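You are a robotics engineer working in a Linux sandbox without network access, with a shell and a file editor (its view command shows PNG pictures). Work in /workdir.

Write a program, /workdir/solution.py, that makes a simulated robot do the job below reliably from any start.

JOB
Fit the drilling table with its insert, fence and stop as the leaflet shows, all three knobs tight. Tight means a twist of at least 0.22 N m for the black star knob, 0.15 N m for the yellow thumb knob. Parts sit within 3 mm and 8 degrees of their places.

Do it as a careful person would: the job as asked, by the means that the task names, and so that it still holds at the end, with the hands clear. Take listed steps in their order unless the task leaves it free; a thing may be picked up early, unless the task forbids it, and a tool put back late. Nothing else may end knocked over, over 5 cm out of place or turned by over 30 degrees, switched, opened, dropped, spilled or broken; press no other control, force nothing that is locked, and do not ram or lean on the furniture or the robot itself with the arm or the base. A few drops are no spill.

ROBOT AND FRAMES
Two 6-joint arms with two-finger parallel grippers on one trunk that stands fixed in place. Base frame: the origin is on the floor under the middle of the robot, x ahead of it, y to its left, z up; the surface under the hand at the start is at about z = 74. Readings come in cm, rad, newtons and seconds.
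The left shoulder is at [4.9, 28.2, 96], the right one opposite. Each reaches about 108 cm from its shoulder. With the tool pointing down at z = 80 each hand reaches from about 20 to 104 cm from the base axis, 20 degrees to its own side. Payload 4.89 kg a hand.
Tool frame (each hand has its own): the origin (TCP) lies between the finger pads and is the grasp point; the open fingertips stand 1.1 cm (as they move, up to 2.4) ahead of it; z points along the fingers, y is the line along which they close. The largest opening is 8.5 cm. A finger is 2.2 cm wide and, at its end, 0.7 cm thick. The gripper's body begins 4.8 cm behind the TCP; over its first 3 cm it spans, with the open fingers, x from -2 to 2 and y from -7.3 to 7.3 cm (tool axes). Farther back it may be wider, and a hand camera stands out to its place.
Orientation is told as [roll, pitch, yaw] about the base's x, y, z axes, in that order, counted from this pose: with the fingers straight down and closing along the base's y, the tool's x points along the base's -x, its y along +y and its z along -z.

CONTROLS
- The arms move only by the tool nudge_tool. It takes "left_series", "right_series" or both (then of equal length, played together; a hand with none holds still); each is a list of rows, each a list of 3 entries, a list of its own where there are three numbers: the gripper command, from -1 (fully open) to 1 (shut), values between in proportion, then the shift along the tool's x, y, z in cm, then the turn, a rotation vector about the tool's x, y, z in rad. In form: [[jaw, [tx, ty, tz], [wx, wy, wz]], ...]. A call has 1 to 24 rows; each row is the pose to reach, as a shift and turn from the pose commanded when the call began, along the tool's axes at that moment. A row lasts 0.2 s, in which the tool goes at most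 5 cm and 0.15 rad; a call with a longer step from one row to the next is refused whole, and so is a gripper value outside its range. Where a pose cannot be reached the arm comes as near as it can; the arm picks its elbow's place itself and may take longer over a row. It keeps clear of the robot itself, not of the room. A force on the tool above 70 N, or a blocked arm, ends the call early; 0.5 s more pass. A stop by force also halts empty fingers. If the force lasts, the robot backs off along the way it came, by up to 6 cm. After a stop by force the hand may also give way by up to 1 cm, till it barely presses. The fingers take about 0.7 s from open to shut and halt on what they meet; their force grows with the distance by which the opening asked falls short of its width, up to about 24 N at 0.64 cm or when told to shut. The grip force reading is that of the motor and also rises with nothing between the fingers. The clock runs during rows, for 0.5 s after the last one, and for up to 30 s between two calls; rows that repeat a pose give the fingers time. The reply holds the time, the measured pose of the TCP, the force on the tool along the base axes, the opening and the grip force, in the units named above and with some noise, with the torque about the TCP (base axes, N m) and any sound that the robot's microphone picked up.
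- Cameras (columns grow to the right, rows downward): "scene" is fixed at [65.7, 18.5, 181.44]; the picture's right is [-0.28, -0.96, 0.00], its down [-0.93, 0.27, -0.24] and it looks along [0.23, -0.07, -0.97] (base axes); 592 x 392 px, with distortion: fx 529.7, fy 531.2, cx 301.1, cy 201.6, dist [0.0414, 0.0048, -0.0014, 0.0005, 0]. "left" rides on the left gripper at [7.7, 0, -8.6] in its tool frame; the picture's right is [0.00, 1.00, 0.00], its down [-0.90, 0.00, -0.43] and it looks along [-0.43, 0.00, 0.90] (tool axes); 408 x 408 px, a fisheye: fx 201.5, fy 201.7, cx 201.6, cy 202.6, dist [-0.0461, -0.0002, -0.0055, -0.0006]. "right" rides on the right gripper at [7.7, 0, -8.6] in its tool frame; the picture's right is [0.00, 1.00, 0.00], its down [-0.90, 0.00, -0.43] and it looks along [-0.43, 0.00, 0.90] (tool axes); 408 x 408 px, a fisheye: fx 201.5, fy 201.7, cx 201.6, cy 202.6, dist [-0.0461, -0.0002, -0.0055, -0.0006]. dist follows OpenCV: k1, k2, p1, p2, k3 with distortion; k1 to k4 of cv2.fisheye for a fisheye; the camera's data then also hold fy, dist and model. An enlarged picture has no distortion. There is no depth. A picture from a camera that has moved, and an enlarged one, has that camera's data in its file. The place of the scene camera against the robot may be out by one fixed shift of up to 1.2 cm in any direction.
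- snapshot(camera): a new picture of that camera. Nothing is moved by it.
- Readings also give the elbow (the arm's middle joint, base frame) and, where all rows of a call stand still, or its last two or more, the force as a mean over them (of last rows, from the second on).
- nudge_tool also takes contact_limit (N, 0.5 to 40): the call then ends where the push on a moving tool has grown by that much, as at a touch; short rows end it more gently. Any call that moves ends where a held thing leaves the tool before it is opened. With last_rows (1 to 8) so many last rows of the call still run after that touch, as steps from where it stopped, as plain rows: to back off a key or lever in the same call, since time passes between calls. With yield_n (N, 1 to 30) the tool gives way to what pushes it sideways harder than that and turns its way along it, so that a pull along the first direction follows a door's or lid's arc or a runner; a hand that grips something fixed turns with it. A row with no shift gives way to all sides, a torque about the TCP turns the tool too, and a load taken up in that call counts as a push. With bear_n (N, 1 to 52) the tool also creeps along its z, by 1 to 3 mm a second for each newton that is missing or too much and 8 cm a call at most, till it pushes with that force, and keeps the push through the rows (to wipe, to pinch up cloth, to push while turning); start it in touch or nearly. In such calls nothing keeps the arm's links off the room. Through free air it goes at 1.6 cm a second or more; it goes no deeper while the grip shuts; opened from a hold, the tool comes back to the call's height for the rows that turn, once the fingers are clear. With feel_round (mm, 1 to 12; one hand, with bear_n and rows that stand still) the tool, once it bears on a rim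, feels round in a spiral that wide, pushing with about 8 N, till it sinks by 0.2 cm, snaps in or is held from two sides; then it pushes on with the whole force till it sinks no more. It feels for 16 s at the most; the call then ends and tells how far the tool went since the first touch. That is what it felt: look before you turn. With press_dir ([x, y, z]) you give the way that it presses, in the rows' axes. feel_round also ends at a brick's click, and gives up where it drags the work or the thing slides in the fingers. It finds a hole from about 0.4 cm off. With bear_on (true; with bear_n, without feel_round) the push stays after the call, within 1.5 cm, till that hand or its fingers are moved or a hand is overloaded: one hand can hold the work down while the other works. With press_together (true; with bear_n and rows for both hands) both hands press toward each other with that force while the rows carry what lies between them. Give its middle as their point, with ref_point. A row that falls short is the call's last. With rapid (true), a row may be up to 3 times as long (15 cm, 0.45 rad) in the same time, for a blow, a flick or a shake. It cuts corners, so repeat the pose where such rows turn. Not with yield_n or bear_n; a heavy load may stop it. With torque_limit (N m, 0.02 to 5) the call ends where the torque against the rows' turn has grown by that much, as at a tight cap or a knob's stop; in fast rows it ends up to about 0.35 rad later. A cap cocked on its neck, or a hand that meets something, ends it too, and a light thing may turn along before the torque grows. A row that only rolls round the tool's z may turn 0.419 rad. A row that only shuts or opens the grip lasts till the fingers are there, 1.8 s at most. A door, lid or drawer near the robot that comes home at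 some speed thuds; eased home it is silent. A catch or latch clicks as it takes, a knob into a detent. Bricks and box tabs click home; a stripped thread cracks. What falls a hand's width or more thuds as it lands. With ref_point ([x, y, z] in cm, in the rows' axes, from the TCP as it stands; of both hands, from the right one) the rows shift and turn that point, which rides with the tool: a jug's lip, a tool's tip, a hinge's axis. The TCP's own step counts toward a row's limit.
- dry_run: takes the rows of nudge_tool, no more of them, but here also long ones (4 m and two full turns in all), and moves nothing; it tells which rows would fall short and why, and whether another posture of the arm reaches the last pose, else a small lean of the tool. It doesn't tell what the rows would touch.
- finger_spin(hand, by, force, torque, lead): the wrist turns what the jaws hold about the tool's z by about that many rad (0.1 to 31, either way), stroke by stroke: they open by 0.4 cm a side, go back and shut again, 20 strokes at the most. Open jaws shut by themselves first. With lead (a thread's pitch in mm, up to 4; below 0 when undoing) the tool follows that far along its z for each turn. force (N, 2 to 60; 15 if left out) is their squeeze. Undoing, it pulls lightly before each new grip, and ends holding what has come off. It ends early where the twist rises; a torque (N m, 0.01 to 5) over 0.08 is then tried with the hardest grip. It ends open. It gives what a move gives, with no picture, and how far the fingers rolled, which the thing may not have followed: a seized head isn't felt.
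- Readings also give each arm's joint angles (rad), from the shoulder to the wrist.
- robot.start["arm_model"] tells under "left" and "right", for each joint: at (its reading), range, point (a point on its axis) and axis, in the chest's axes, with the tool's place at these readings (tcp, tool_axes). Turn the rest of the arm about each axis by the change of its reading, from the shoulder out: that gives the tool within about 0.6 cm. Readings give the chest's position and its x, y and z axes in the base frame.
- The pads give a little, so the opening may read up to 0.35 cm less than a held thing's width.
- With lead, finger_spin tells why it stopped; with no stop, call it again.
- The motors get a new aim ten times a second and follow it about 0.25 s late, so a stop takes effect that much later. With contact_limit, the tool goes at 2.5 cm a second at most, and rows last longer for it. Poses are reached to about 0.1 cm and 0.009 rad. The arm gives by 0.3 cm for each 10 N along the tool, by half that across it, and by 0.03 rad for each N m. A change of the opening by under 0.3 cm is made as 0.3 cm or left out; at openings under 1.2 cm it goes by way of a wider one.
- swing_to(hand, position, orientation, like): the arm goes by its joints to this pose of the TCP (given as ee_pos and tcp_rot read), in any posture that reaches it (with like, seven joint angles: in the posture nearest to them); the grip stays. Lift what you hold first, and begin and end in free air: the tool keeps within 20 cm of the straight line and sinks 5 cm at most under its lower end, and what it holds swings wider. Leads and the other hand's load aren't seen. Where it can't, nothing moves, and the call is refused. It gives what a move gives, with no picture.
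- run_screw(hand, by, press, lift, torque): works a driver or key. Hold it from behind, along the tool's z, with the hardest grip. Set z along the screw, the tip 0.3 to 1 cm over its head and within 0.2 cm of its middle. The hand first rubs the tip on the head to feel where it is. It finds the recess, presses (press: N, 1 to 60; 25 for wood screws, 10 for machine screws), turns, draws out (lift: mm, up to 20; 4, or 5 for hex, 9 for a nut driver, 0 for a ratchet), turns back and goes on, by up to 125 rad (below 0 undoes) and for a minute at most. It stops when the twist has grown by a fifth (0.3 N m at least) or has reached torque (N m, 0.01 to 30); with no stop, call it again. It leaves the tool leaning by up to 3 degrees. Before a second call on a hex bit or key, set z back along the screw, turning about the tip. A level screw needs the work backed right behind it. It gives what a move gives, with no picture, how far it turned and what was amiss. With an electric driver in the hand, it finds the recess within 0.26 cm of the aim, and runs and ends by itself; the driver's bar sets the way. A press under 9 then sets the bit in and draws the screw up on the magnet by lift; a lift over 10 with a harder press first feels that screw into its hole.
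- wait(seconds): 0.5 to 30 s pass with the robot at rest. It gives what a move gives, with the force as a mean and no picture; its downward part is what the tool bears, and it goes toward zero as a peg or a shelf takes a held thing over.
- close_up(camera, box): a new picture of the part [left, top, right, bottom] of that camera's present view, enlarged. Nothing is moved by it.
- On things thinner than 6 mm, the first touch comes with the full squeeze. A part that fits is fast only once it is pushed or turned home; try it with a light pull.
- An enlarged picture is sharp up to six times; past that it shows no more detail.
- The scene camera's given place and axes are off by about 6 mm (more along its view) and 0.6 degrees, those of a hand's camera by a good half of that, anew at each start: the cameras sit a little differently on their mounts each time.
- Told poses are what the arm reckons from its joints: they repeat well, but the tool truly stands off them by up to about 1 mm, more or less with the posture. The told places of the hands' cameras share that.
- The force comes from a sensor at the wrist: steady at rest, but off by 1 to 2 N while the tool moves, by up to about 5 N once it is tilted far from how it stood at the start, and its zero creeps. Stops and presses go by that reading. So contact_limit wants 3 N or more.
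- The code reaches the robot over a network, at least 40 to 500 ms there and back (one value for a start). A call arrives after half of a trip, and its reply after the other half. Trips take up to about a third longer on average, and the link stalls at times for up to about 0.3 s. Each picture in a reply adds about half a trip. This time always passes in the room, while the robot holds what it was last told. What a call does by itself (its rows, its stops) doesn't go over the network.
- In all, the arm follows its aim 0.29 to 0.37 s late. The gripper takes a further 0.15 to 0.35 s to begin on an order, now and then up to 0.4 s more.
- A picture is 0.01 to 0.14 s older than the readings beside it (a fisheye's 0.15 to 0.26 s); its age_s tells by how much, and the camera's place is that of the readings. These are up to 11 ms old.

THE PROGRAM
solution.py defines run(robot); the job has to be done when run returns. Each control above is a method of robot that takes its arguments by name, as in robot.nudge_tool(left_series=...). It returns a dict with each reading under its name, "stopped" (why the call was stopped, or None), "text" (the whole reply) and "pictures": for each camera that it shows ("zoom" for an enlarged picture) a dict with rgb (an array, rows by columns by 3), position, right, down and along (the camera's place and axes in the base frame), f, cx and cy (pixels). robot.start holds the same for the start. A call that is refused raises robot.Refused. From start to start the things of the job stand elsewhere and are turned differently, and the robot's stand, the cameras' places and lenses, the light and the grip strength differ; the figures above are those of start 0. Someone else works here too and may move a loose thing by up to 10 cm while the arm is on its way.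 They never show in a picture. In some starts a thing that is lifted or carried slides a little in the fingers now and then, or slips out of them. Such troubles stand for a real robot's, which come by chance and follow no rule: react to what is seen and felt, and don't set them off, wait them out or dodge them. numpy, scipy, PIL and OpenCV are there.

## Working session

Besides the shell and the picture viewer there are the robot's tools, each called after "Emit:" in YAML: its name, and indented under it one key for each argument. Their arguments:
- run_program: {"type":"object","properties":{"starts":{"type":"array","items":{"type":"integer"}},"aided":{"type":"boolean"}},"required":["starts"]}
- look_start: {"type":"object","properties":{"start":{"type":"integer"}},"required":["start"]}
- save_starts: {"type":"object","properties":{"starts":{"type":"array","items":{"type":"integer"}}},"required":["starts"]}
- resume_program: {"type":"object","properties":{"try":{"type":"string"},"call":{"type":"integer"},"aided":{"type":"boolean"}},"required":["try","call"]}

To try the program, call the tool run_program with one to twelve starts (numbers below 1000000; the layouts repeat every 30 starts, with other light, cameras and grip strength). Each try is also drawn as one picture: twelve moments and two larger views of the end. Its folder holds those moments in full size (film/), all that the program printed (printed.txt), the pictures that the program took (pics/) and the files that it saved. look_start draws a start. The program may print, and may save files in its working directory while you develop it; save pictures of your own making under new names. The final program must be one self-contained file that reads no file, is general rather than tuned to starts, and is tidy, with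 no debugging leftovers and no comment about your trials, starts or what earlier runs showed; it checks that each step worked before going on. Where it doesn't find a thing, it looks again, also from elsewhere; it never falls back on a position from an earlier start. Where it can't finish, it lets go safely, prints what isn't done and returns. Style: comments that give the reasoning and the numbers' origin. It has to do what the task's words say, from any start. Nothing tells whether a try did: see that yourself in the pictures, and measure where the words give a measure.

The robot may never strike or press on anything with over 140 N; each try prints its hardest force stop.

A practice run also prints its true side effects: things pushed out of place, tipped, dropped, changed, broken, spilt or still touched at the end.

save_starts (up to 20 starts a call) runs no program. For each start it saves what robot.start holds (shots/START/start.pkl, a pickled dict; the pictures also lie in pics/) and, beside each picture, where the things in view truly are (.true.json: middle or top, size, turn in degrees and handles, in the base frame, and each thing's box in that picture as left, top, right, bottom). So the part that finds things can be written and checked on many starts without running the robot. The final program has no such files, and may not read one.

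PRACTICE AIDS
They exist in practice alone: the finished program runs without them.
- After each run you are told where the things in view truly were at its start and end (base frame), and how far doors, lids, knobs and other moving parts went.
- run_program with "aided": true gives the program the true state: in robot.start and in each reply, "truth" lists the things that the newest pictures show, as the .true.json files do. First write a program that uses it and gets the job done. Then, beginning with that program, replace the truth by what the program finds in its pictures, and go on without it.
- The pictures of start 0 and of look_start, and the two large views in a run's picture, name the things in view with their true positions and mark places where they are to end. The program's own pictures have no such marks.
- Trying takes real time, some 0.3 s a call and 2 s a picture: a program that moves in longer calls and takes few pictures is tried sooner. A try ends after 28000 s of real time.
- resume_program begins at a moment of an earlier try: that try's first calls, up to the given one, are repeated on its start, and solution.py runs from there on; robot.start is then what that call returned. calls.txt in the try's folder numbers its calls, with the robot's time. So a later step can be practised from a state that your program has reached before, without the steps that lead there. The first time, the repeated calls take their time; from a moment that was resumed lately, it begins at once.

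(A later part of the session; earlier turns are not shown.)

```bash
cd /workdir && ls && wc -l src/* dev/* && cat src/a_base.py src/b_shapes.py
```

```text
__pycache__
dev
old
pics
runs
shots
solution.py
src
start0
    70 src/a_base.py
   199 src/b_shapes.py
   344 src/c_vision.py
   166 src/d_hand.py
    68 src/e_grips.py
   665 src/f_job.py
     1 dev/build.sh
    13 dev/dist.py
    23 dev/e1.py
    32 dev/e2.py
    31 dev/e3.py
    17 dev/e4.py
    27 dev/e5.py
    23 dev/e6.py
    14 dev/e7.py
     5 dev/ed.py
   119 dev/geo.py
    33 dev/geo2.py
    30 dev/geo3.py
    62 dev/lib0.py
    22 dev/load.py
    39 dev/log.py
    12 dev/mont.py
     1 dev/plan.sh
     1 dev/show.sh
     2 dev/story.sh
    48 dev/stress.py
    25 dev/t1.py
    18 dev/t2.py
    17 dev/t3.py
     9 dev/t4.py
    12 dev/t5.py
    16 dev/t6.py
    20 dev/t7.py
    11 dev/t8.py
    15 dev/t9.py
    18 dev/tab.pkl
   101 dev/x1.py
    24 dev/x2.py
  2353 total
"""Fit the drilling table as its leaflet shows.

Order of the leaflet: insert, fence, two washers, two star knobs, stop, thumb knob.

An upright hand cannot reach the table's studs where the table stands, so the table is drawn
nearer first and slid back at the end. Every thing is found by fitting a model of its edges to
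enlarged pictures: roughly with the scene camera, then finely with the camera of the hand that
handles it, and once more in the fingers just before it is fitted.

Lengths are in cm, angles in rad, poses are 4 x 4 matrices in the base frame.
"""
from collections import namedtuple
from functools import lru_cache
from itertools import product

import cv2
import numpy as np
from scipy.linalg import block_diag
from scipy.spatial.transform import Rotation


# ------------------------------------------------------------------------------------ poses

def pose(position=(0, 0, 0), rotation=None):
    T = np.eye(4)
    T[:3, 3] = position
    if rotation is not None:
        T[:3, :3] = rotation
    return T


def turn(vector):
    return Rotation.from_rotvec(vector).as_matrix()


def rotvec(rotation):
    return Rotation.from_matrix(rotation).as_rotvec()


def flat(x, y, z, yaw=0.0):
    """The pose of an upright thing."""
    return pose((x, y, z), turn((0, 0, yaw)))


def apply(T, points):
    return np.asarray(points, float) @ T[:3, :3].T + T[:3, 3]


def shifted(T, by):
    return pose(T[:3, 3] + by, T[:3, :3])


def yaw_of(T):
    return np.arctan2(T[1, 0] - T[0, 1], T[0, 0] + T[1, 1])


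def tilt_of(T):
    return np.arccos(np.clip(T[2, 2], -1, 1))


def wrap(angle, period=2 * np.pi):
    return (angle + period / 2) % period - period / 2


def unit(v):
    return v / np.maximum(np.linalg.norm(v, axis=-1, keepdims=True), 1e-9)


inverse, norm = np.linalg.inv, np.linalg.norm
UP = np.array([0.0, 0.0, 1.0])


# ----------------------------------------------------------------------------------- models
# All sizes were measured by fitting these same models to close pictures from many sides. A
# thing's x points away from the robot and its y to the left when it stands as in the leaflet.

BENCH_Z = 74.0
TABLE_THICKNESS, BOARD_THICKNESS, RISER_HEIGHT = 2.5, 0.9, 0.8
TABLE_HALF_DEPTH, TABLE_HALF_WIDTH = 9.5, 13.5
POCKET_X, POCKET_HALF, NOTCH_HALF_WIDTH, NOTCH_END = -4.0, 2.56, 1.21, 4.11
STUD_X, STUD_Y, STUD_HEIGHT = 6.5, 10.0, 3.0
INSERT_HEIGHT = 1.4
FENCE_HEIGHT, FOOT_HEIGHT, HOLE_X = 4.2, 1.5, 3.4
PIN_Y, PIN_HEIGHT = 3.5, 6.4                  # the fence's own stud, called the pin here
STOP_HEIGHT, TAB_UNDERSIDE = 5.2, 4.0          # the tab rests on the wall, the block hangs free
WASHER_HEIGHT = 0.3


def line(a, b, step):
    """Points and directions along an edge, short of its rounded corners."""
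    a, b = np.array(a, float), np.array(b, float)
    n = int(np.clip(norm(b - a) / step, 3, 30))
    along = 0.06 + 0.88 * (np.arange(n) + 0.5) / n
    return a + along[:, None] * (b - a), np.tile(unit(b - a), (n, 1))


def outline(corners, z, step):
    return [line((*a, z), (*b, z), step) for a, b in zip(corners, corners[1:] + corners[:1])]


def ring(x, y, z, radius, n, lobe=0.0):
    """A circle, or with lobe the six-lobed rim of a knob (one lobe on the x axis)."""
    def at(a):
        r = radius + lobe * np.cos(6 * a)
        return np.c_[x + r * np.cos(a), y + r * np.sin(a), np.full(n, z)]
    a = np.arange(n) * 2 * np.pi / n
    return at(a), unit(at(a + 1e-3) - at(a - 1e-3))


def box_edges(low, high, step):
    corners = [(low[0], low[1]), (high[0], low[1]), (high[0], high[1]), (low[0], high[1])]
    return (outline(corners, low[2], step) + outline(corners, high[2], step)
            + [line((*c, low[2]), (*c, high[2]), step) for c in corners])


def behind_box(points, eye, low, high, margin=0.03):
    ray = eye - points
    ray = np.where(abs(ray) < 1e-9, 1e-9, ray)
    a, b = (np.add(low, margin) - points) / ray, (np.subtract(high, margin) - points) / ray
    enter, leave = np.minimum(a, b).max(1), np.maximum(a, b).min(1)
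    return (enter < leave) & (leave > 0) & (enter < 1)


def behind_post(points, eye, x, y, radius, z0, z1, margin=0.03):
    ray = eye - points
    ray = np.where(abs(ray) < 1e-9, 1e-9, ray)
    a, b = (z0 + margin - points[:, 2]) / ray[:, 2], (z1 - margin - points[:, 2]) / ray[:, 2]
    enter, leave = np.maximum(np.minimum(a, b), 0), np.minimum(np.maximum(a, b), 1)
    start, across = points[:, :2] - (x, y), ray[:, :2]
    nearest = np.clip(-(start * across).sum(1) / (across ** 2).sum(1), enter, leave)
    return (enter < leave) & (norm(start + nearest[:, None] * across, axis=1) < radius - margin)


def box_distance(points, low, high):
    beyond = np.maximum(low - points, points - high)
    return norm(np.maximum(beyond, 0), axis=1) + np.minimum(beyond.max(1), 0)


class Shape:
    """Edges to look for, and the solids (boxes, upright cylinders) that hide what is behind."""

    def __init__(self, name, edges, colour, boxes=(), posts=(), flanks=(), period=2 * np.pi):
        self.name, self.colour, self.period = name, colour, period
        self.boxes, self.posts, self.flanks = boxes, posts, flanks
        self.points = np.vstack([e[0] for e in edges])
        self.directions = np.vstack([e[1] for e in edges])
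        self.extremes = np.vstack([self.points] + [(x, y, top) for x, y, _, _, top in posts])
        low, high = self.points.min(0), self.points.max(0)
        self.middle, self.radius = (low + high) / 2, norm(high - low) / 2
        self.large = self.radius > 8
        # Points inside the solids: in a picture they must have the thing's colour.
        share = np.random.default_rng(0).uniform(0.12, 0.88, (40, 3))
        circle = np.c_[np.cos(np.arange(24) * 2.4), np.sin(np.arange(24) * 2.4)]
        self.core = np.vstack(
            [a + share * np.subtract(b, a) for a, b in boxes]
            + [np.c_[(x, y) + 0.7 * r * circle, z0 + share[:24, 2] * (z1 - z0)]
               for x, y, r, z0, z1 in posts if r > 0.5])

    def hides(self, points, eye, margin=0.03):
        hidden = np.zeros(len(points), bool)
        for box in self.boxes:
            hidden |= behind_box(points, eye, *box, margin)
        for post in self.posts:
            hidden |= behind_post(points, eye, *post, margin)
        return hidden

    def distance(self, points):
        """From points in the shape's frame to its solids; below zero inside."""
        gaps = [box_distance(points, *box) for box in self.boxes]
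        for x, y, radius, z0, z1 in self.posts:
            polar = np.c_[norm(points[:, :2] - (x, y), axis=1), points[:, 2]]
            gaps.append(box_distance(polar, (-radius, z0), (radius, z1)))
        return np.min(gaps, axis=0)

    def seen_from(self, eye):
        """Edge points and directions in view from eye, with the outlines of round flanks."""
        edges = [(self.points, self.directions)]
        for radius, z0, z1 in self.flanks:
            bearing = np.arctan2(eye[1], eye[0])
            grazing = np.arccos(min(1.0, radius / max(norm(eye[:2]), 1e-6)))
            for a in (bearing + grazing, bearing - grazing):
                foot = (radius * np.cos(a), radius * np.sin(a))
                edges.append(line((*foot, z0), (*foot, z1), 0.15))
        points, directions = (np.vstack([e[k] for e in edges]) for k in (0, 1))
        seen = ~self.hides(points, eye)
        return points[seen], directions[seen]


def make_table():
    p, n, e = POCKET_HALF, NOTCH_HALF_WIDTH, NOTCH_END
    half = [(-p, -p), (-p, -n), (-e, -n), (-e, n), (-p, n), (-p, p)]
    pocket = [(POCKET_X + s * x, s * y) for s in (1, -1) for x, y in half]
    d, w = TABLE_HALF_DEPTH, TABLE_HALF_WIDTH
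    edges = (outline([(-d, -w), (d, -w), (d, w), (-d, w)], 0, 0.5)
             + outline(pocket, 0, 0.35)
             + outline([(0.6, -12.5), (2.0, -12.5), (2.0, 12.5), (0.6, 12.5)], 0, 1.2))  # ruler
    # Overlapping slabs round the pocket and its notches, and the pocket's floor.
    slabs = ([((-d, d), y) for y in ((-w, -p), (p, w))]
             + [(x, (-w, w)) for x in ((-d, POCKET_X - e), (POCKET_X + e, d))]
             + list(product(((-d, POCKET_X - p), (POCKET_X + p, d)), ((-w, -n), (n, w)))))
    boxes = [((x[0], y[0], -TABLE_THICKNESS), (x[1], y[1], 0)) for x, y in slabs]
    boxes.append(((-d, -w, -TABLE_THICKNESS), (d, w, -INSERT_HEIGHT)))
    return Shape('table', edges, 'pale', boxes, [(STUD_X, y, 0.4, 0, STUD_HEIGHT) for y in (STUD_Y, -STUD_Y)])


def make_fence():
    wall = (-0.88, -12.5, 0), (0.88, 12.5, FENCE_HEIGHT)
    foot = (0, -12.5, 0), (5.4, 12.5, FOOT_HEIGHT)
    edges = (box_edges(*wall, 0.4) + box_edges((0.88, -12.5, 0), foot[1], 0.5)
             + [ring(HOLE_X, y, FOOT_HEIGHT, 0.46, 20) for y in (STUD_Y, -STUD_Y)])
    return Shape('fence', edges, 'wood', boxes=[wall, foot],
                 posts=[(0, PIN_Y, 0.3, FENCE_HEIGHT, PIN_HEIGHT)])


def make_stop():
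    """Its origin is on the axis of its hole, level with the underside of its block."""
    block = (-3.35, -1.69, 0), (-0.93, 1.69, STOP_HEIGHT)
    tab = (-1.5, -1.69, TAB_UNDERSIDE), (1.08, 1.69, STOP_HEIGHT)
    edges = (box_edges(*block, 0.3) + box_edges((-0.93, -1.69, TAB_UNDERSIDE), tab[1], 0.3)
             + [ring(0, 0, STOP_HEIGHT, 0.367, 28)])
    return Shape('stop', edges, 'red', boxes=[block, tab])


def make_knob(name, colour, radius, lobe, height, neck, hub, cap):
    bevel = 0.05
    edges = [ring(0, 0, height - bevel, radius, 72, lobe), ring(0, 0, neck + bevel, radius, 72, lobe),
             ring(0, 0, 0, hub, 36), ring(0, 0, height, cap, 36)]
    knob = Shape(name, edges, colour, flanks=[(hub, 0, neck)], period=np.pi / 3,
                 posts=[(0, 0, hub, 0, neck), (0, 0, radius - lobe / 2, neck + bevel, height - bevel)])
    knob.height, knob.neck = height, neck
    return knob


INSERT_BOX = (-2.49, -2.49, 0), (2.49, 2.49, INSERT_HEIGHT - 0.03)
TABLE, FENCE, STOP = make_table(), make_fence(), make_stop()
INSERT = Shape('insert', box_edges(*INSERT_BOX, 0.25), 'brown', boxes=[INSERT_BOX], period=np.pi / 2)
WASHER = Shape('washer', [ring(0, 0, WASHER_HEIGHT, 1.2, 60), ring(0, 0, 0, 1.2, 30),
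                          ring(0, 0, WASHER_HEIGHT, 0.44, 30)],
               'steel', posts=[(0, 0, 1.2, 0, WASHER_HEIGHT)], period=0)
STAR = make_knob('star knob', 'black', 1.91, 0.138, 4.1, 2.83, 0.85, 0.835)
THUMB = make_knob('thumb knob', 'yellow', 1.37, 0.11, 2.8, 1.61, 0.74, 0.56)
BOARD = Shape('board', outline([(-8, -14), (8, -14), (8, 14), (-8, 14)], 0, 0.5), 'blue',
              boxes=[((-8, -14, -BOARD_THICKNESS), (8, 14, 0))], period=np.pi)
RISER_BOX = (-2, -0.4, -RISER_HEIGHT), (2, 0.4, 0)        # the rib that a washer comes on
RISER = Shape('riser', box_edges(*RISER_BOX, 0.5), 'pale', boxes=[RISER_BOX], period=np.pi)


def fingertip_reach(gap):
    """How far the fingertips stand ahead of the TCP: they swing on links 5.75 cm long, from
    1.1 cm when open to 2.4 cm when shut."""
    return np.sqrt(5.75 ** 2 - (gap / 2 - 0.56) ** 2) - 3.31


def gripper_boxes(gap):
    """The hand in its tool frame, as seen and as felt on the pocket's walls: on each side the tip,
    the pad's holder and the linkage; then the body, the wrist, and last the camera."""
    boxes, tip = [], fingertip_reach(gap)
    for half_width, thickness, front, back in ((1.1, 0.7, tip, tip - 0.6), (1.15, 1.4, tip - 0.6, tip - 3.9),
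                                               (2.0, 3.1, tip - 3.9, -7.8)):
        for side in (1, -1):
            y = sorted((side * gap / 2, side * (gap / 2 + thickness)))
            boxes.append(((-half_width, y[0], back), (half_width, y[1], front)))
    return boxes + [((-2, -4, -7.8), (2, 4, -4.8)), ((-4.2, -4.5, -19), (4.2, 4.5, -7.5)),
                    ((-7, -7, -33), (7, 7, -19)), ((4, -3, -13), (10.5, 3, -7.2))]


@lru_cache
def gripper_points(gap):
    return np.vstack([edge[0] for box in gripper_boxes(gap) for edge in box_edges(*box, 0.7)])
```

```bash
cd /workdir && cat src/c_vision.py
```

```text
# ----------------------------------------------------------------------------------- vision

def log_colour(rgb):
    """Redness, yellowness and brightness as logarithms, so that shade hardly changes a hue."""
    c = np.log(np.asarray(rgb, np.float32) + 8)
    return np.stack([c[..., 0] - c[..., 1], c[..., 1] - c[..., 2], c[..., 1]], -1)


# Colours are taken against the grey bench as the same camera sees it. Lit faces read (red,
# yellow): table 0.1, 0.05; insert 0.3, 0.3; fence 0.45, 0.3; stop 0.7, 0.25; thumb knob 0.1, 0.45;
# the blue boards -0.15, -0.15. Shaded faces read up to twice that. A hand's camera sees things lit
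# from the front: there a black knob is only 0.3 to 1.3 darker than the bench, shadows up to 0.4.
COLOURS = {
    'pale': lambda r, y, v, lit: (v > 0.1 - 0.3 * lit) & (r > -0.02) & (r < 0.25),
    'brown': lambda r, y, v, lit: (r > 0.17) & (r < 0.6) & (y > 0.6 * r),
    'wood': lambda r, y, v, lit: (r > 0.16) & (r < 0.9) & (y > 0.35 * r),
    'red': lambda r, y, v, lit: (r > 0.42) & (y < 0.55 * r),
    'yellow': lambda r, y, v, lit: (y > 0.22) & (r < 0.5 * y),
    'blue': lambda r, y, v, lit: (r + y < -0.17) & (r < -0.06),
    'black': lambda r, y, v, lit: (np.clip(2.5 * (0.25 * lit - 0.35 - v), 0, 1)
                                   * (abs(r) < 0.14) * (y < 0.06) * (r + y > -0.25)),
    'steel': lambda r, y, v, lit: (v > -0.7) & (abs(r) < 0.16) & (abs(y) < 0.2),
}
WOODS = {'brown', 'wood', 'red'}               # in shade, these can be taken for one another


class Camera:
    """What is learnt about a camera: how it truly sits on its mount, and its tint."""

    def __init__(self, name):
        self.name, self.mount, self.grey = name, np.eye(4), np.zeros(3)


class View:
    """An enlarged (pinhole) picture; for a hand's camera, with the tool's pose and opening."""

    def __init__(self, picture, camera, tool=None, gap=None):
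        self.camera, self.tool, self.gap = camera, tool, gap
        axes = np.array([picture['right'], picture['down'], picture['along']]).T
        self.told = pose(picture['position'], Rotation.from_matrix(axes).as_matrix())
        self.f, self.centre = picture['f'], np.array([picture['cx'], picture['cy']])
        self.image = cv2.GaussianBlur(picture['rgb'].astype(np.float32), (0, 0), 0.8)
        self.size, self.masks = np.array(self.image.shape[1::-1]), {}

    @property
    def frame(self):
        return self.told @ self.camera.mount

    def project(self, points):
        q = apply(inverse(self.frame), points)
        return self.f * q[..., :2] / np.maximum(q[..., 2:], 1e-3) + self.centre

    def on_plane(self, pixels, z):
        """Where the sight lines through the pixels meet the height z."""
        frame = self.frame
        rays = np.insert((np.asarray(pixels) - self.centre) / self.f, 2, 1, axis=-1) @ frame[:3, :3].T
        return frame[:3, 3] + rays * (z - frame[2, 3]) / np.minimum(rays[..., 2:], -1e-3)

    def scale(self, point):
        """Pixels to the cm at a point."""
        return self.f / max(apply(inverse(self.frame), point)[2], 1.0)

    def mask(self, colour):
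        if colour not in self.masks:
            tints = np.moveaxis(log_colour(self.image) - self.camera.grey, -1, 0)
            self.masks[colour] = np.float32(COLOURS[colour](*tints, self.tool is not None))
        return self.masks[colour]

    def tint_at(self, points):
        x, y = self.project(points[self.shows(points)]).round().astype(int).T
        return log_colour(self.image[y, x])

    def shows(self, points, others=(), margin=0.08):
        """Which points are in the picture, hidden neither by the gripper nor by others."""
        pixels, eye = self.project(points), self.frame[:3, 3]
        seen = ((pixels > 3) & (pixels < self.size - 4)).all(1)
        for shape, T in others:
            seen &= ~shape.hides(apply(inverse(T), points), apply(inverse(T), eye), -margin)
        if self.tool is not None:
            local, eye = apply(inverse(self.tool), points), apply(inverse(self.tool), eye)
            for box in gripper_boxes(self.gap)[:-2]:
                seen &= ~behind_box(local, eye, *box, -margin)
        return seen

    def edges_of(self, shape, T, others=(), anywhere=False):
        """The model's edge points in view: in space, in the picture, and their normals there."""
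        points, directions = shape.seen_from(apply(inverse(T), self.frame[:3, 3]))
        points, ahead = apply(T, points), apply(T, points + 0.01 * directions)
        seen = self.shows(points, others) | anywhere
        pixels = self.project(points[seen])
        along = unit(self.project(ahead[seen]) - pixels)
        return points[seen], pixels, along[:, ::-1] * (1, -1)

    def nearest_edges(self, pixels, normals, reach):
        """How far along each normal the likeliest edge lies, and whether there is one."""
        steps = np.arange(-reach - 0.5, reach + 0.51, 0.5)
        probes = pixels[:, None] + steps[:, None] * normals[:, None]
        aside = normals[:, None, ::-1] * (1, -1)
        profile = sum(cv2.remap(self.image, (probes + k * aside).astype(np.float32), None,
                                cv2.INTER_CUBIC, borderMode=cv2.BORDER_REPLICATE)
                      for k in (-1.5, 0, 1.5)) / 3
        slope, steps = norm(profile[:, 2:] - profile[:, :-2], axis=2), steps[1:-1]
        before, here, after = slope[:, :-2], slope[:, 1:-1], slope[:, 2:]
        # Grain makes slopes up to about 3 grey levels a pixel; above 25 an edge is beyond doubt.
        peaks = np.where((here >= before) & (here >= after) & (here > 4), np.minimum(here, 25), 0)
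        best = (peaks * np.exp(-(steps[1:-1] / reach) ** 2)).argmax(1)
        a, b, c, peak = (m[np.arange(len(best)), best] for m in (before, here, after, peaks))
        return steps[1:-1][best] + 0.25 * (a - c) / np.minimum(a - 2 * b + c, -1e-6), peak > 0


# How far a fit may stray from its first guess: x, y, z, then the turns about these axes.
LEVEL = (1, 1, 1e-3, 1e-4, 1e-4, 0.3)          # upright, at a known height
UPRIGHT = (1, 1, 1, 1e-4, 1e-4, 0.3)
FREE = (1, 1, 1, 0.3, 0.3, 0.3)
FOUND = 0.74                                   # true fits match 0.8 to 1, false ones up to 0.7
MOUNT_DOUBT = (0.4, 0.4, 0.6, 0.007, 0.007, 0.007)      # as the cameras' data sheet gives it


def refine(shape, T, views, doubt=LEVEL, reach=0.3, others=(), axes=np.eye(3), calibrate=False):
    """Move the pose until the model's edges lie on the pictures' (robust least squares, with a
    search that narrows from reach cm to two pixels). The doubt counts along the given axes. With
    calibrate, the camera's mount is solved for too. Returns the pose and the share of the edges
    in view that were matched."""
    frames = block_diag(axes, axes, np.eye(6))
    stiffness = frames / np.r_[doubt, MOUNT_DOUBT if calibrate else [1e-6] * 6] ** 2 @ frames.T
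    if not shape.period:
        stiffness[3:6, 3:6] += 1e8 * np.outer(T[:3, 2], T[:3, 2])
    moved, camera, matched = np.zeros(12), views[0].camera, []
    for share in (1, 1, 0.6, 0.6, 0.35, 0.2, 0.1, 0.1):
        normal, gradient, matched = stiffness.copy(), -stiffness @ moved, []
        pivot = apply(T, shape.middle)
        for view in views:
            points, pixels, normals = view.edges_of(shape, T, others)
            if len(points) < 4:
                continue
            scale = view.scale(pivot)
            span = max(2.5, share * reach * scale, 0.05 * scale)
            offsets, found = view.nearest_edges(pixels, normals, span)
            matched.append(found & (abs(offsets) < 0.8 + 0.025 * scale))
            q = apply(inverse(view.frame), points)
            in_camera = view.f / q[:, 2:] * np.c_[normals, -(normals * q[:, :2]).sum(1) / q[:, 2]]
            in_base = in_camera @ view.frame[:3, :3].T
            J = np.c_[in_base, np.cross(points - pivot, in_base), -in_camera, -np.cross(q, in_camera)]
            # Neighbouring points err together, so each counts as no better than two pixels.
            weights = found / (1 + (offsets / (0.3 * span)) ** 2) / 2.0 ** 2
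            normal += J.T @ (weights[:, None] * J)
            gradient += J.T @ (weights * offsets)
        step = np.linalg.solve(normal, gradient)
        moved += step
        T = pose(pivot + step[:3], turn(step[3:6])) @ pose(-pivot) @ T
        if calibrate:
            camera.mount = camera.mount @ pose(step[6:9], turn(step[9:]))
    matched = np.concatenate(matched) if matched else []
    return T, np.sum(matched) / max(len(matched), 30)


def colour_share(shape, T, view, others=()):
    """The share of the thing's outline in the picture that has its colour."""
    core = apply(T, shape.core)
    x, y = view.project(core[view.shows(core, others)]).round().astype(int).T
    return view.mask(shape.colour)[y, x].sum() / max(len(x), 8)


class Matcher:
    """Coarse search for a shape in a view, shrunk so that the shape is about 70 pixels across."""

    BINS = 8

    def __init__(self, shape, view, near):
        self.shape, self.view = shape, view
        self.shrink = min(1.0, 35 / (view.scale(near) * min(shape.radius, 8)))
        small = cv2.resize(view.image, None, fx=self.shrink, fy=self.shrink, interpolation=cv2.INTER_AREA)
        dx, dy = (cv2.Sobel(small, cv2.CV_32F, k, 1 - k, scale=1 / 8) for k in (1, 0))
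        whole = np.sqrt((dx ** 2 + dy ** 2).sum(2))
        self.layers = []
        for a in np.arange(self.BINS) * np.pi / self.BINS:
            slope = norm(dx * np.cos(a) + dy * np.sin(a), axis=2)
            edge = np.minimum(whole / 12, 1) * (slope / (whole + 1e-3)) ** 4
            self.layers.append(cv2.GaussianBlur(edge.astype(np.float32), (0, 0), 0.9))
        self.layers.append(cv2.resize(view.mask(shape.colour), small.shape[1::-1], interpolation=cv2.INTER_AREA))

    def bins(self, normals):
        return np.round(np.arctan2(normals[:, 1], normals[:, 0]) / np.pi * self.BINS).astype(int) % self.BINS

    def slide(self, T, reach, others=()):
        """The best score of the pose moved level by up to reach cm, and that moved pose."""
        shape, view = self.shape, self.view
        _, pixels, normals = view.edges_of(shape, T, others)
        core = apply(T, shape.core)
        core = view.project(core[view.shows(core, others)])
        if len(pixels) < 15 or len(core) < 4:
            return 0.0, T
        every = 1 + len(pixels) // 120
        pixels, normals = pixels[::every], normals[::every]
        middle = apply(T, shape.middle)
        n = int(reach * view.scale(middle) * self.shrink) + 1
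        scores = []
        for spots, layers in ((pixels, self.bins(normals)), (core, [self.BINS] * len(core))):
            scores.append(sum(cv2.getRectSubPix(self.layers[k], (2 * n + 1,) * 2, tuple(spot))
                              for spot, k in zip((spots + 0.5) * self.shrink - 0.5, layers)) / len(spots))
        score = scores[0] * (0.3 + scores[1])
        best = np.array(np.unravel_index(score.argmax(), score.shape))[::-1]
        there = view.on_plane(view.project(middle) + (best - n) / self.shrink, middle[2])
        return score.max(), shifted(T, there - middle)


def search(shape, view, guesses, reach, others=(), doubt=LEVEL, axes=np.eye(3)):
    """The best pose within reach of any of the guesses, and its worth from 0 to 1."""
    matcher = Matcher(shape, view, guesses[0][:3, 3])
    ranked = sorted((matcher.slide(T, reach, others) for T in guesses), key=lambda r: -r[0])
    results = []
    for _, T in ranked[:3]:
        T = matcher.slide(T, 0.3 * reach, others)[1]     # the perspective has changed with the place
        T, matched = refine(shape, T, [view], doubt, 0.12 * min(shape.radius, 6), others, axes)
        results.append((T, matched * min(1.0, 0.4 + 1.5 * colour_share(shape, T, view, others))))
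    return max(results, key=lambda r: r[1])


def turned_about(shape, T, spread=np.pi):
    """The pose turned about the upright through the shape's middle, by up to spread each way."""
    if not shape.period:
        return [T]
    spread = min(spread, shape.period / 2 if tilt_of(T) < 0.1 else np.pi)
    step = 0.07 if shape.large else 0.17
    middle = apply(T, shape.middle)
    angles = np.linspace(-spread, spread, 2 * int(np.ceil(spread / step)) + 1)
    return [flat(*middle, a) @ pose(-middle) @ T for a in angles]


def likely_places(shape, view, z, allowed, others, count):
    """Places at height z, best first with their promise, where the view has a patch of the shape's
    colour and size, or a washer's ring. Left out: where allowed says no, and things of like colour."""
    middle = view.on_plane(view.size / 2, z)
    across = shape.radius * view.scale(middle)
    grid = np.dstack(np.meshgrid(*map(np.arange, view.size)))
    bench, grid = view.on_plane(grid[::2, ::2], BENCH_Z), view.on_plane(grid, z)
    alike = [(s, T) for s, T in others if s.colour == shape.colour or {s.colour, shape.colour} <= WOODS]
    free = view.shows(bench.reshape(-1, 3), alike, 0.25).reshape(bench.shape[:2])
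    free = cv2.resize(free.astype(np.uint8), tuple(view.size))
    if shape is WASHER:
        matcher = Matcher(shape, view, middle)
        _, pixels, normals = view.edges_of(shape, pose(middle), anywhere=True)
        density = sum(cv2.getRectSubPix(matcher.layers[k], matcher.layers[k].shape[::-1], tuple(spot))
                      for spot, k in zip(pixels * matcher.shrink - 0.5, matcher.bins(normals)))
        density = cv2.resize(density / len(pixels), tuple(view.size)) * free
    else:
        mask = cv2.morphologyEx(view.mask(shape.colour) * free, cv2.MORPH_CLOSE,
                                np.ones((int(0.5 * across) + 1,) * 2))   # fills a knob's cap
        density = cv2.GaussianBlur(mask, (0, 0), 0.3 * across) - cv2.blur(mask, (int(2.5 * across),) * 2)
    density = np.float32(density * allowed(grid))
    places = []
    while len(places) < count and density.max() > 0.1:
        y, x = np.unravel_index(density.argmax(), density.shape)
        places.append((density[y, x], grid[y, x]))
        cv2.circle(density, (int(x), int(y)), int(0.7 * across) + 1, 0, -1)
    return places


def is_twin(shape, T, others):
    """Whether what was found is the other one of a pair."""
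    return any(s is shape and norm(apply(T, s.middle) - apply(P, s.middle)) < 0.7 * s.radius for s, P in others)


def find(shape, views, allowed, others, rest):
    """The pose of a thing anywhere in these views, at the height and tilt of rest, or None."""
    middle = apply(rest, shape.middle)
    places = [(promise, place, view) for view in views
              for promise, place in likely_places(shape, view, middle[2], allowed, others, 6)]
    best, best_worth = None, FOUND
    for _, place, view in sorted(places, key=lambda p: -p[0])[:10]:
        T, worth = search(shape, view, turned_about(shape, shifted(rest, place - middle)), 0.5 * shape.radius, others)
        log('      find', shape.name, fmt(T), 'worth %.2f' % worth)
        if worth > best_worth and allowed(apply(T, shape.middle)) and not is_twin(shape, T, others):
            best, best_worth = T, worth
        if best_worth > 0.86:
            break
    return best


def crossing(views, points):
    """The point nearest to the sight lines from each view to its point."""
    across = [np.eye(3) - np.outer(*[unit(p - view.frame[:3, 3])] * 2) for view, p in zip(views, points)]
    return np.linalg.solve(sum(across) + 1e-3 * np.eye(3),
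                           sum(A @ p for A, p in zip(across, points)) + 1e-3 * np.mean(points, axis=0))


def is_sunk(shape, T, others):
    """Whether the pose would reach well into the bench or into another thing."""
    points = apply(T, shape.points[::4])
    return points[:, 2].min() < BENCH_Z - 0.8 or any(
        s.distance(apply(inverse(P), points)).min() < -0.8 for s, P in others
        if norm((P - T)[:3, 3]) < s.radius + shape.radius + 4)


def find_tumbled(shape, views, middle, others):
    """The pose of a thing near middle that may lie any way up, and its worth. Turns from all over
    are tried in one view; the best are varied ever less, and placed by all views together."""
    matchers, random = [Matcher(shape, view, middle) for view in views], np.random.default_rng(0)
    reach, fine = 0.4 * shape.radius + 0.5, min(1.0, 4 / shape.radius)

    def rotated(T, rotation):
        return pose(apply(T, shape.middle), rotation @ T[:3, :3]) @ pose(-shape.middle)

    def sighted(T):
        scores, poses = zip(*(matcher.slide(T, reach, others) for matcher in matchers))
        there = crossing(views, [apply(P, shape.middle) for P in poses])
        T = shifted(T, there - apply(T, shape.middle))
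        return sum(scores) * (0.5 if is_sunk(shape, T, others) else 1), T

    def best(count, scored):
        return [T for _, T in sorted(scored, key=lambda s: -s[0])[:count]]

    upright = pose(middle - shape.middle)
    if shape.large:                              # it does not tumble, but may be propped on something
        tries = Rotation.from_euler('xyz', random.uniform(-1, 1, (2000, 3)) * (0.35, 0.35, np.pi))
    else:                                        # 1500 turns leave gaps of 0.2 rad; symmetry needs fewer
        tries = Rotation.random(100 + int(1400 * shape.period / (2 * np.pi)), random_state=0)
    guesses = turned_about(shape, upright) + [rotated(upright, R) for R in tries.as_matrix()]
    guesses = best(10, map(sighted, best(120, (matchers[0].slide(T, reach) for T in guesses))))
    for spread in (0.15 * fine, 0.07 * fine):
        varied = [rotated(T, turn(random.normal(0, spread, 3))) for T in guesses for _ in range(8)]
        guesses = best(6, map(sighted, guesses + varied))
    results = []
    for T in guesses:
        for narrowed in (0.5, 0.2):
            T, matched = refine(shape, T, views, FREE, narrowed, others)
        colour = np.mean([colour_share(shape, T, view, others) for view in views])
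        results.append((T, 0.0 if is_sunk(shape, T, others) else matched * min(1.0, 0.4 + 1.5 * colour)))
    return max(results, key=lambda r: r[1])


def find_boards(view, allowed, others):
    """The boards that the parts come on. Their edges hardly stand out from the bench, so each is
    first taken as the rectangle round a large blue patch."""
    count, labels = cv2.connectedComponents(view.mask(BOARD.colour).astype(np.uint8))
    for label in range(1, count):
        points = view.on_plane(np.argwhere(labels == label)[:, ::-1], BENCH_Z + BOARD_THICKNESS)
        if len(points) > 200 and allowed(points.mean(0)):
            middle, sides, degrees = cv2.minAreaRect(points[:, :2].astype(np.float32))
            if max(sides) > 22 and min(sides) > 8:
                yaw = wrap(np.radians(degrees + 90 * (sides[0] > sides[1])), np.pi)
                yield refine(BOARD, flat(*middle, points[0, 2], yaw), [view], LEVEL, 1.5, others)[0]
```

```bash
cd /workdir && cat src/d_hand.py src/e_grips.py
```

```text
# ------------------------------------------------------------------------------------ hands

class Failed(Exception):
    """The job cannot be finished."""


class Retry(Exception):
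    """Something was not as expected: look again and repeat the step."""


DOWN = np.diag([-1.0, 1.0, -1.0])
OPEN, SHUT = 8.5, 0.0


def tool_pose(position, yaw=0.0, lean=0.0):
    """Fingers down and closing along y at yaw 0; lean points them away from the camera's side."""
    return pose(position, turn((0, 0, yaw)) @ DOWN @ turn((0, -lean, 0)))


def tool_yaw(T):
    return np.arctan2(-T[0, 1], T[1, 1])


def between(A, B, step=4.0, angle=0.13):
    """Poses from A (left out) to B, within a row's limits of 5 cm and 0.15 rad. The turn about the
    upright goes the way that the wrist can: never through a yaw of 180 degrees."""
    shift, yaw = B[:3, 3] - A[:3, 3], tool_yaw(B) - tool_yaw(A)
    rest = rotvec(A[:3, :3].T @ turn((0, 0, -yaw)) @ B[:3, :3])
    n = int(max(1, np.ceil(norm(shift) / step), np.ceil((abs(yaw) + norm(rest)) / angle)))
    return [pose(A[:3, 3] + s * shift, turn((0, 0, s * yaw)) @ A[:3, :3] @ turn(s * rest))
            for s in np.arange(1, n + 1) / n]


class Hand:
    def __init__(self, robot, name):
        self.robot, self.name, self.side = robot, name, 1 if name == 'left' else -1
        self.camera, self.opening = Camera(name), OPEN
        self.load, self.held, self.width = None, None, None     # a part, its pose in the tool, its width
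        self.read(robot.start)
        self.aim = self.tool                      # rows count from the pose commanded last
        self.pivot = np.array(robot.start['arm_model'][name]['point'][0])
        self.lens = robot.start['pictures'][name]
        self.eye = inverse(self.tool) @ View(self.lens, self.camera).told

    def read(self, reply):
        angles = reply[self.name + '_tcp_rot']
        self.tool = pose(reply[self.name + '_ee_pos'], Rotation.from_euler('xyz', angles).as_matrix() @ DOWN)
        self.gap, self.force = reply[self.name + '_finger_gap'], np.array(reply[self.name + '_force'])
        self.stopped, self.reply = reply['stopped'], reply

    def rows(self, poses):
        jaw = float(1 - self.opening / 4.25)
        steps = [inverse(self.aim) @ T for T in poses]
        return {self.name + '_series': [[jaw, D[:3, 3].tolist(), rotvec(D[:3, :3]).tolist()] for D in steps]}

    def play(self, poses, **options):
        """Run through the poses; returns whether it got to the end without a stop."""
        for first in range(0, len(poses), 22):
            part = poses[first:first + 22]
            self.read(self.robot.nudge_tool(**self.rows(part), **options))
            miss = inverse(part[-1]) @ self.tool
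            miss = np.r_[miss[:3, 3], rotvec(miss[:3, :3])]
            # A free move lands within 0.1 cm and 0.009 rad of its aim, so the reading corrects
            # the aim kept here only in part; after anything else the reading is all there is.
            landed = not self.stopped and norm(miss[:3]) < 0.2 and norm(miss[3:]) < 0.015
            self.aim = part[-1] @ pose(0.3 * miss[:3], turn(0.3 * miss[3:])) if landed else self.tool
            log('    %s t=%.1f' % (self.name, self.reply['t']), np.round(self.tool[:3, 3], 2), 'F', self.force, 'gap', self.gap, (self.stopped or '')[:70], options or '')
            self.check_load()
            if self.stopped:
                return False
        return True

    def check_load(self):
        part = self.load
        if part is None:
            return
        part.pose = self.tool @ self.held
        if 'left the tool' in (self.stopped or '') or self.gap < self.width - 0.8:
            self.load, part.lost = None, True
            raise Retry('the %s slipped out of the fingers' % part.shape.name)

    def go(self, *targets, step=4.0, still=0, **options):
        """Straight moves through the targets, then as many rows at rest as still says."""
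        poses = []
        for A, B in zip((self.aim,) + targets, targets):
            poses += between(A, B, step)
        return self.play(poses + poses[-1:] * still, **options)

    def rise(self, by, **options):
        return self.go(shifted(self.aim, by * UP), **options)

    def feel_to(self, T):
        """Move by short rows, so that a touch ends the move gently; returns whether it touched."""
        return not self.go(T, step=0.15, contact_limit=4)

    def press_down(self, force, **options):
        self.play([self.aim] * 4, bear_n=force, press_dir=(-self.aim[2, :3]).tolist(), **options)

    def grip(self, opening):
        self.opening = float(np.clip(opening, SHUT, OPEN))
        self.play([self.aim] * 3)

    def release(self, by):
        self.load = None
        self.grip(self.gap + by)

    def spin(self, torque, pitch):
        self.read(self.robot.finger_spin(hand=self.name, by=31, force=15, torque=torque, lead=pitch))
        self.aim, self.opening = self.tool, self.gap
        log('  spin t=%.0f' % self.reply['t'], np.round(self.tool[:3, 3], 2), self.reply['fingers rolled'], self.reply['strokes'], self.stopped)

    def try_twist(self, enough):
        """Grip hard and wind up in small steps; returns the twist that was borne, in N m."""
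        def twist():
            return self.reply[self.name + '_ft_torque'][2]

        self.play([self.aim] * 3)
        idle = twist()
        self.grip(SHUT)
        for _ in range(15):
            self.play([self.aim @ flat(0, 0, 0, 0.02)] * 3)
            log('  twist %.2f idle %.2f' % (twist(), idle), '%.3f' % tool_yaw(self.tool))
            if twist() - idle > enough:
                break
        return twist() - idle

    def reaches(self, T):
        """With 1.5 cm to spare: at full stretch the arm moves badly."""
        outward = unit((T[:3, 3] - self.pivot) * (1, 1, 0))
        poses = [shifted(T, 1.5 * outward + z * UP) for z in (3, 0)]
        return 'every row is in reach' in self.robot.dry_run(**self.rows(poses))['text']

    def settle_at(self, T, tolerance=0.025):
        """The joints stick, so a move lands up to 0.07 cm off and small corrections are swallowed.
        Step up and towards the robot and come back, until the level error and the yaw are small."""
        self.go(T)
        for attempt in range(8):
            miss = inverse(T) @ self.tool
            off, askew = norm((self.tool - T)[:2, 3]), abs(rotvec(miss[:3, :3])[2])
            if off < tolerance * (1 + attempt / 6) and askew < 0.003 * (1 + attempt / 6):
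                return
            a = wrap(1.9 * attempt, np.pi)
            aside = shifted(T, (-0.3 * np.cos(a), 0.3 * np.sin(a), 0.3))
            self.go(aside @ pose(rotation=turn((0, 0, 0.04 * (askew > 0.003)))), T)

    def look(self, point, radius):
        """An enlarged picture of what lies within radius of the point."""
        q = apply(inverse(self.tool @ self.eye), point)
        angle = np.arccos(unit(q)[2])
        f, k1 = self.lens['f'], self.lens['dist'][0]
        middle = (self.lens['cx'], self.lens['cy']) + f * angle * (1 + k1 * angle ** 2) * unit(q[:2])
        half = np.clip(f * np.arctan(radius / norm(q)), 30, 140)
        size = np.array(self.lens['rgb'].shape[1::-1])
        middle = np.clip(middle, half, size - half)
        box = np.r_[middle - half, middle + half].astype(int).tolist()
        picture = self.robot.close_up(camera=self.name, box=box)['pictures']['zoom']
        # The camera's told place and the tool's have different offsets; moves go by the tool's.
        picture = dict(picture, position=(self.tool @ self.eye)[:3, 3])
        return View(picture, self.camera, self.tool, self.gap)

    def viewpoint(self, point, distance, yaw, lean=0.0):
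        """The tool pose from which the camera has the point straight ahead."""
        T = tool_pose((0, 0, 0), yaw, lean)
        return shifted(T, point - apply(T @ self.eye, (0, 0, distance)))


# -------------------------------------------------------------------------- grips and fits

class Grip:
    """Pads on two faces, width apart, about a point of the part; yaw and roll are the tool's in the
    part's frame. The fingertips go depth past the point, or spare less if they meet something first."""

    def __init__(self, point, yaw, width, depth, spare=0.8, play=1.0, roll=0.0):
        self.frame = pose(point, turn((roll, 0, 0))) @ tool_pose((0, 0, 0), yaw)
        self.width, self.opening, self.depth, self.spare = width, width + play, depth, spare

    def tool(self, T, lean, short=0.0):
        ahead = self.depth - short - fingertip_reach(self.width)
        return T @ self.frame @ pose(rotation=turn((0, -lean, 0))) @ pose((0, 0, ahead))


def endwise(point, length):
    """Grips on the top and the bottom of a part that lies on its side."""
    return [Grip(point, 0, length, 0.8, 0.5, roll=roll) for roll in (np.pi / 2, -np.pi / 2)]


def turns(count, first=0.0):
    return first + np.arange(count) * 2 * np.pi / count


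# Grips to fit a part with. They are as deep as its place allows, since it may slide in the fingers.
# The insert is best taken along the pocket's notches; across them, its lower half must stay free.
FITTING_GRIPS = {
    INSERT: [Grip((0, 0, 0.8), yaw, 5.0, 0.55, 0.5, 0.7) for yaw in turns(2, np.pi / 2)]
            + [Grip((0, 0, 1.0), yaw, 5.0, 0.35, 0.2, 0.7) for yaw in turns(2)],
    FENCE: [Grip((0, 0, 3.0), yaw, 1.8, 1.2, play=1.2) for yaw in turns(2, np.pi / 2)],
    WASHER: [Grip((0, 0, 0.15), yaw, 2.4, 0.65) for yaw in turns(8)],
    STAR: [Grip((0, 0, 3.45), yaw, 3.8, 1.6) for yaw in turns(6)],
    THUMB: [Grip((0, 0, 2.2), yaw, 2.75, 1.4) for yaw in turns(6)],
    STOP: [Grip((-2.4, 0, 4.2), 0, 3.4, 1.0)],
}
# Grips for a part that has fallen over or is hemmed in, to stand it on a free bit of the bench.
RESCUE_GRIPS = {
    INSERT: [Grip(turn((0, 0, yaw)) @ (along, 0, 0.9), yaw, 5.0, 0.5, 0.4, 0.7)
             for along in (0, 1.4, -1.4, 2.1, -2.1) for yaw in turns(4)],
    FENCE: [Grip((0, y, 3.4), yaw, 1.8, 1.0, 0.6) for y in (0, -3) for yaw in turns(2, np.pi / 2)],
    WASHER: [Grip((0, 0, 0.15), yaw, 2.4, 0.65, play=0.6) for yaw in turns(24)],
    STAR: [Grip((0, 0, 3.45), yaw, 3.8 + 0.3 * (k % 2), 1.0, 0.5) for k, yaw in enumerate(turns(12))]
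          + endwise((0, 0, STAR.height / 2), STAR.height),
    THUMB: [Grip((0, 0, 2.2), yaw, 2.75 + 0.2 * (k % 2), 0.8, 0.5) for k, yaw in enumerate(turns(12))]
           + endwise((0, 0, THUMB.height / 2), THUMB.height),
    STOP: [Grip((-2.2, 0, z), yaw, 3.4, 0.9, 0.5) for z in (3.2, 4.2, 1.8) for yaw in turns(2)]
          + [Grip((-1.13, 0, 4.5), yaw, 4.45, 0.9, 0.5) for yaw in turns(2, np.pi / 2)]
          + endwise((-2.1, 0, STOP_HEIGHT / 2), STOP_HEIGHT),
}

# entry: how far above its place a part meets the stud or the pocket. slack: how far above it the
# part may be let go, where the fingers cannot follow. yaw, lean: the tool's liked turn and most
# lean. standoff: the stop's block comes down this far in front of the wall, whose edge would catch it.
Fit = namedtuple('Fit', 'entry slack yaw lean standoff', defaults=(0.0, 0.3, 0.0))
FITS = {
    INSERT: Fit(INSERT_HEIGHT, 0.9, np.pi / 2, 0.0),
    FENCE: Fit(STUD_HEIGHT, 0.3, np.pi / 2, 0.0),
    WASHER: Fit(STUD_HEIGHT - FOOT_HEIGHT, 0.9),
    STAR: Fit(0.5, 0.22),
    STOP: Fit(PIN_HEIGHT - FENCE_HEIGHT, 0.3, standoff=0.6),
    THUMB: Fit(0.4, 0.2),
}
# travel: from where a knob rests on the thread's start to its seat. pitch: mm, M8 and M6.
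# tight: what the job asks, in N m. torque: what is applied, well above that and short of stripping.
Thread = namedtuple('Thread', 'travel pitch tight torque')
THREADS = {STAR: Thread(0.7, 1.25, 0.22, 0.44), THUMB: Thread(0.6, 1.0, 0.15, 0.33)}
```

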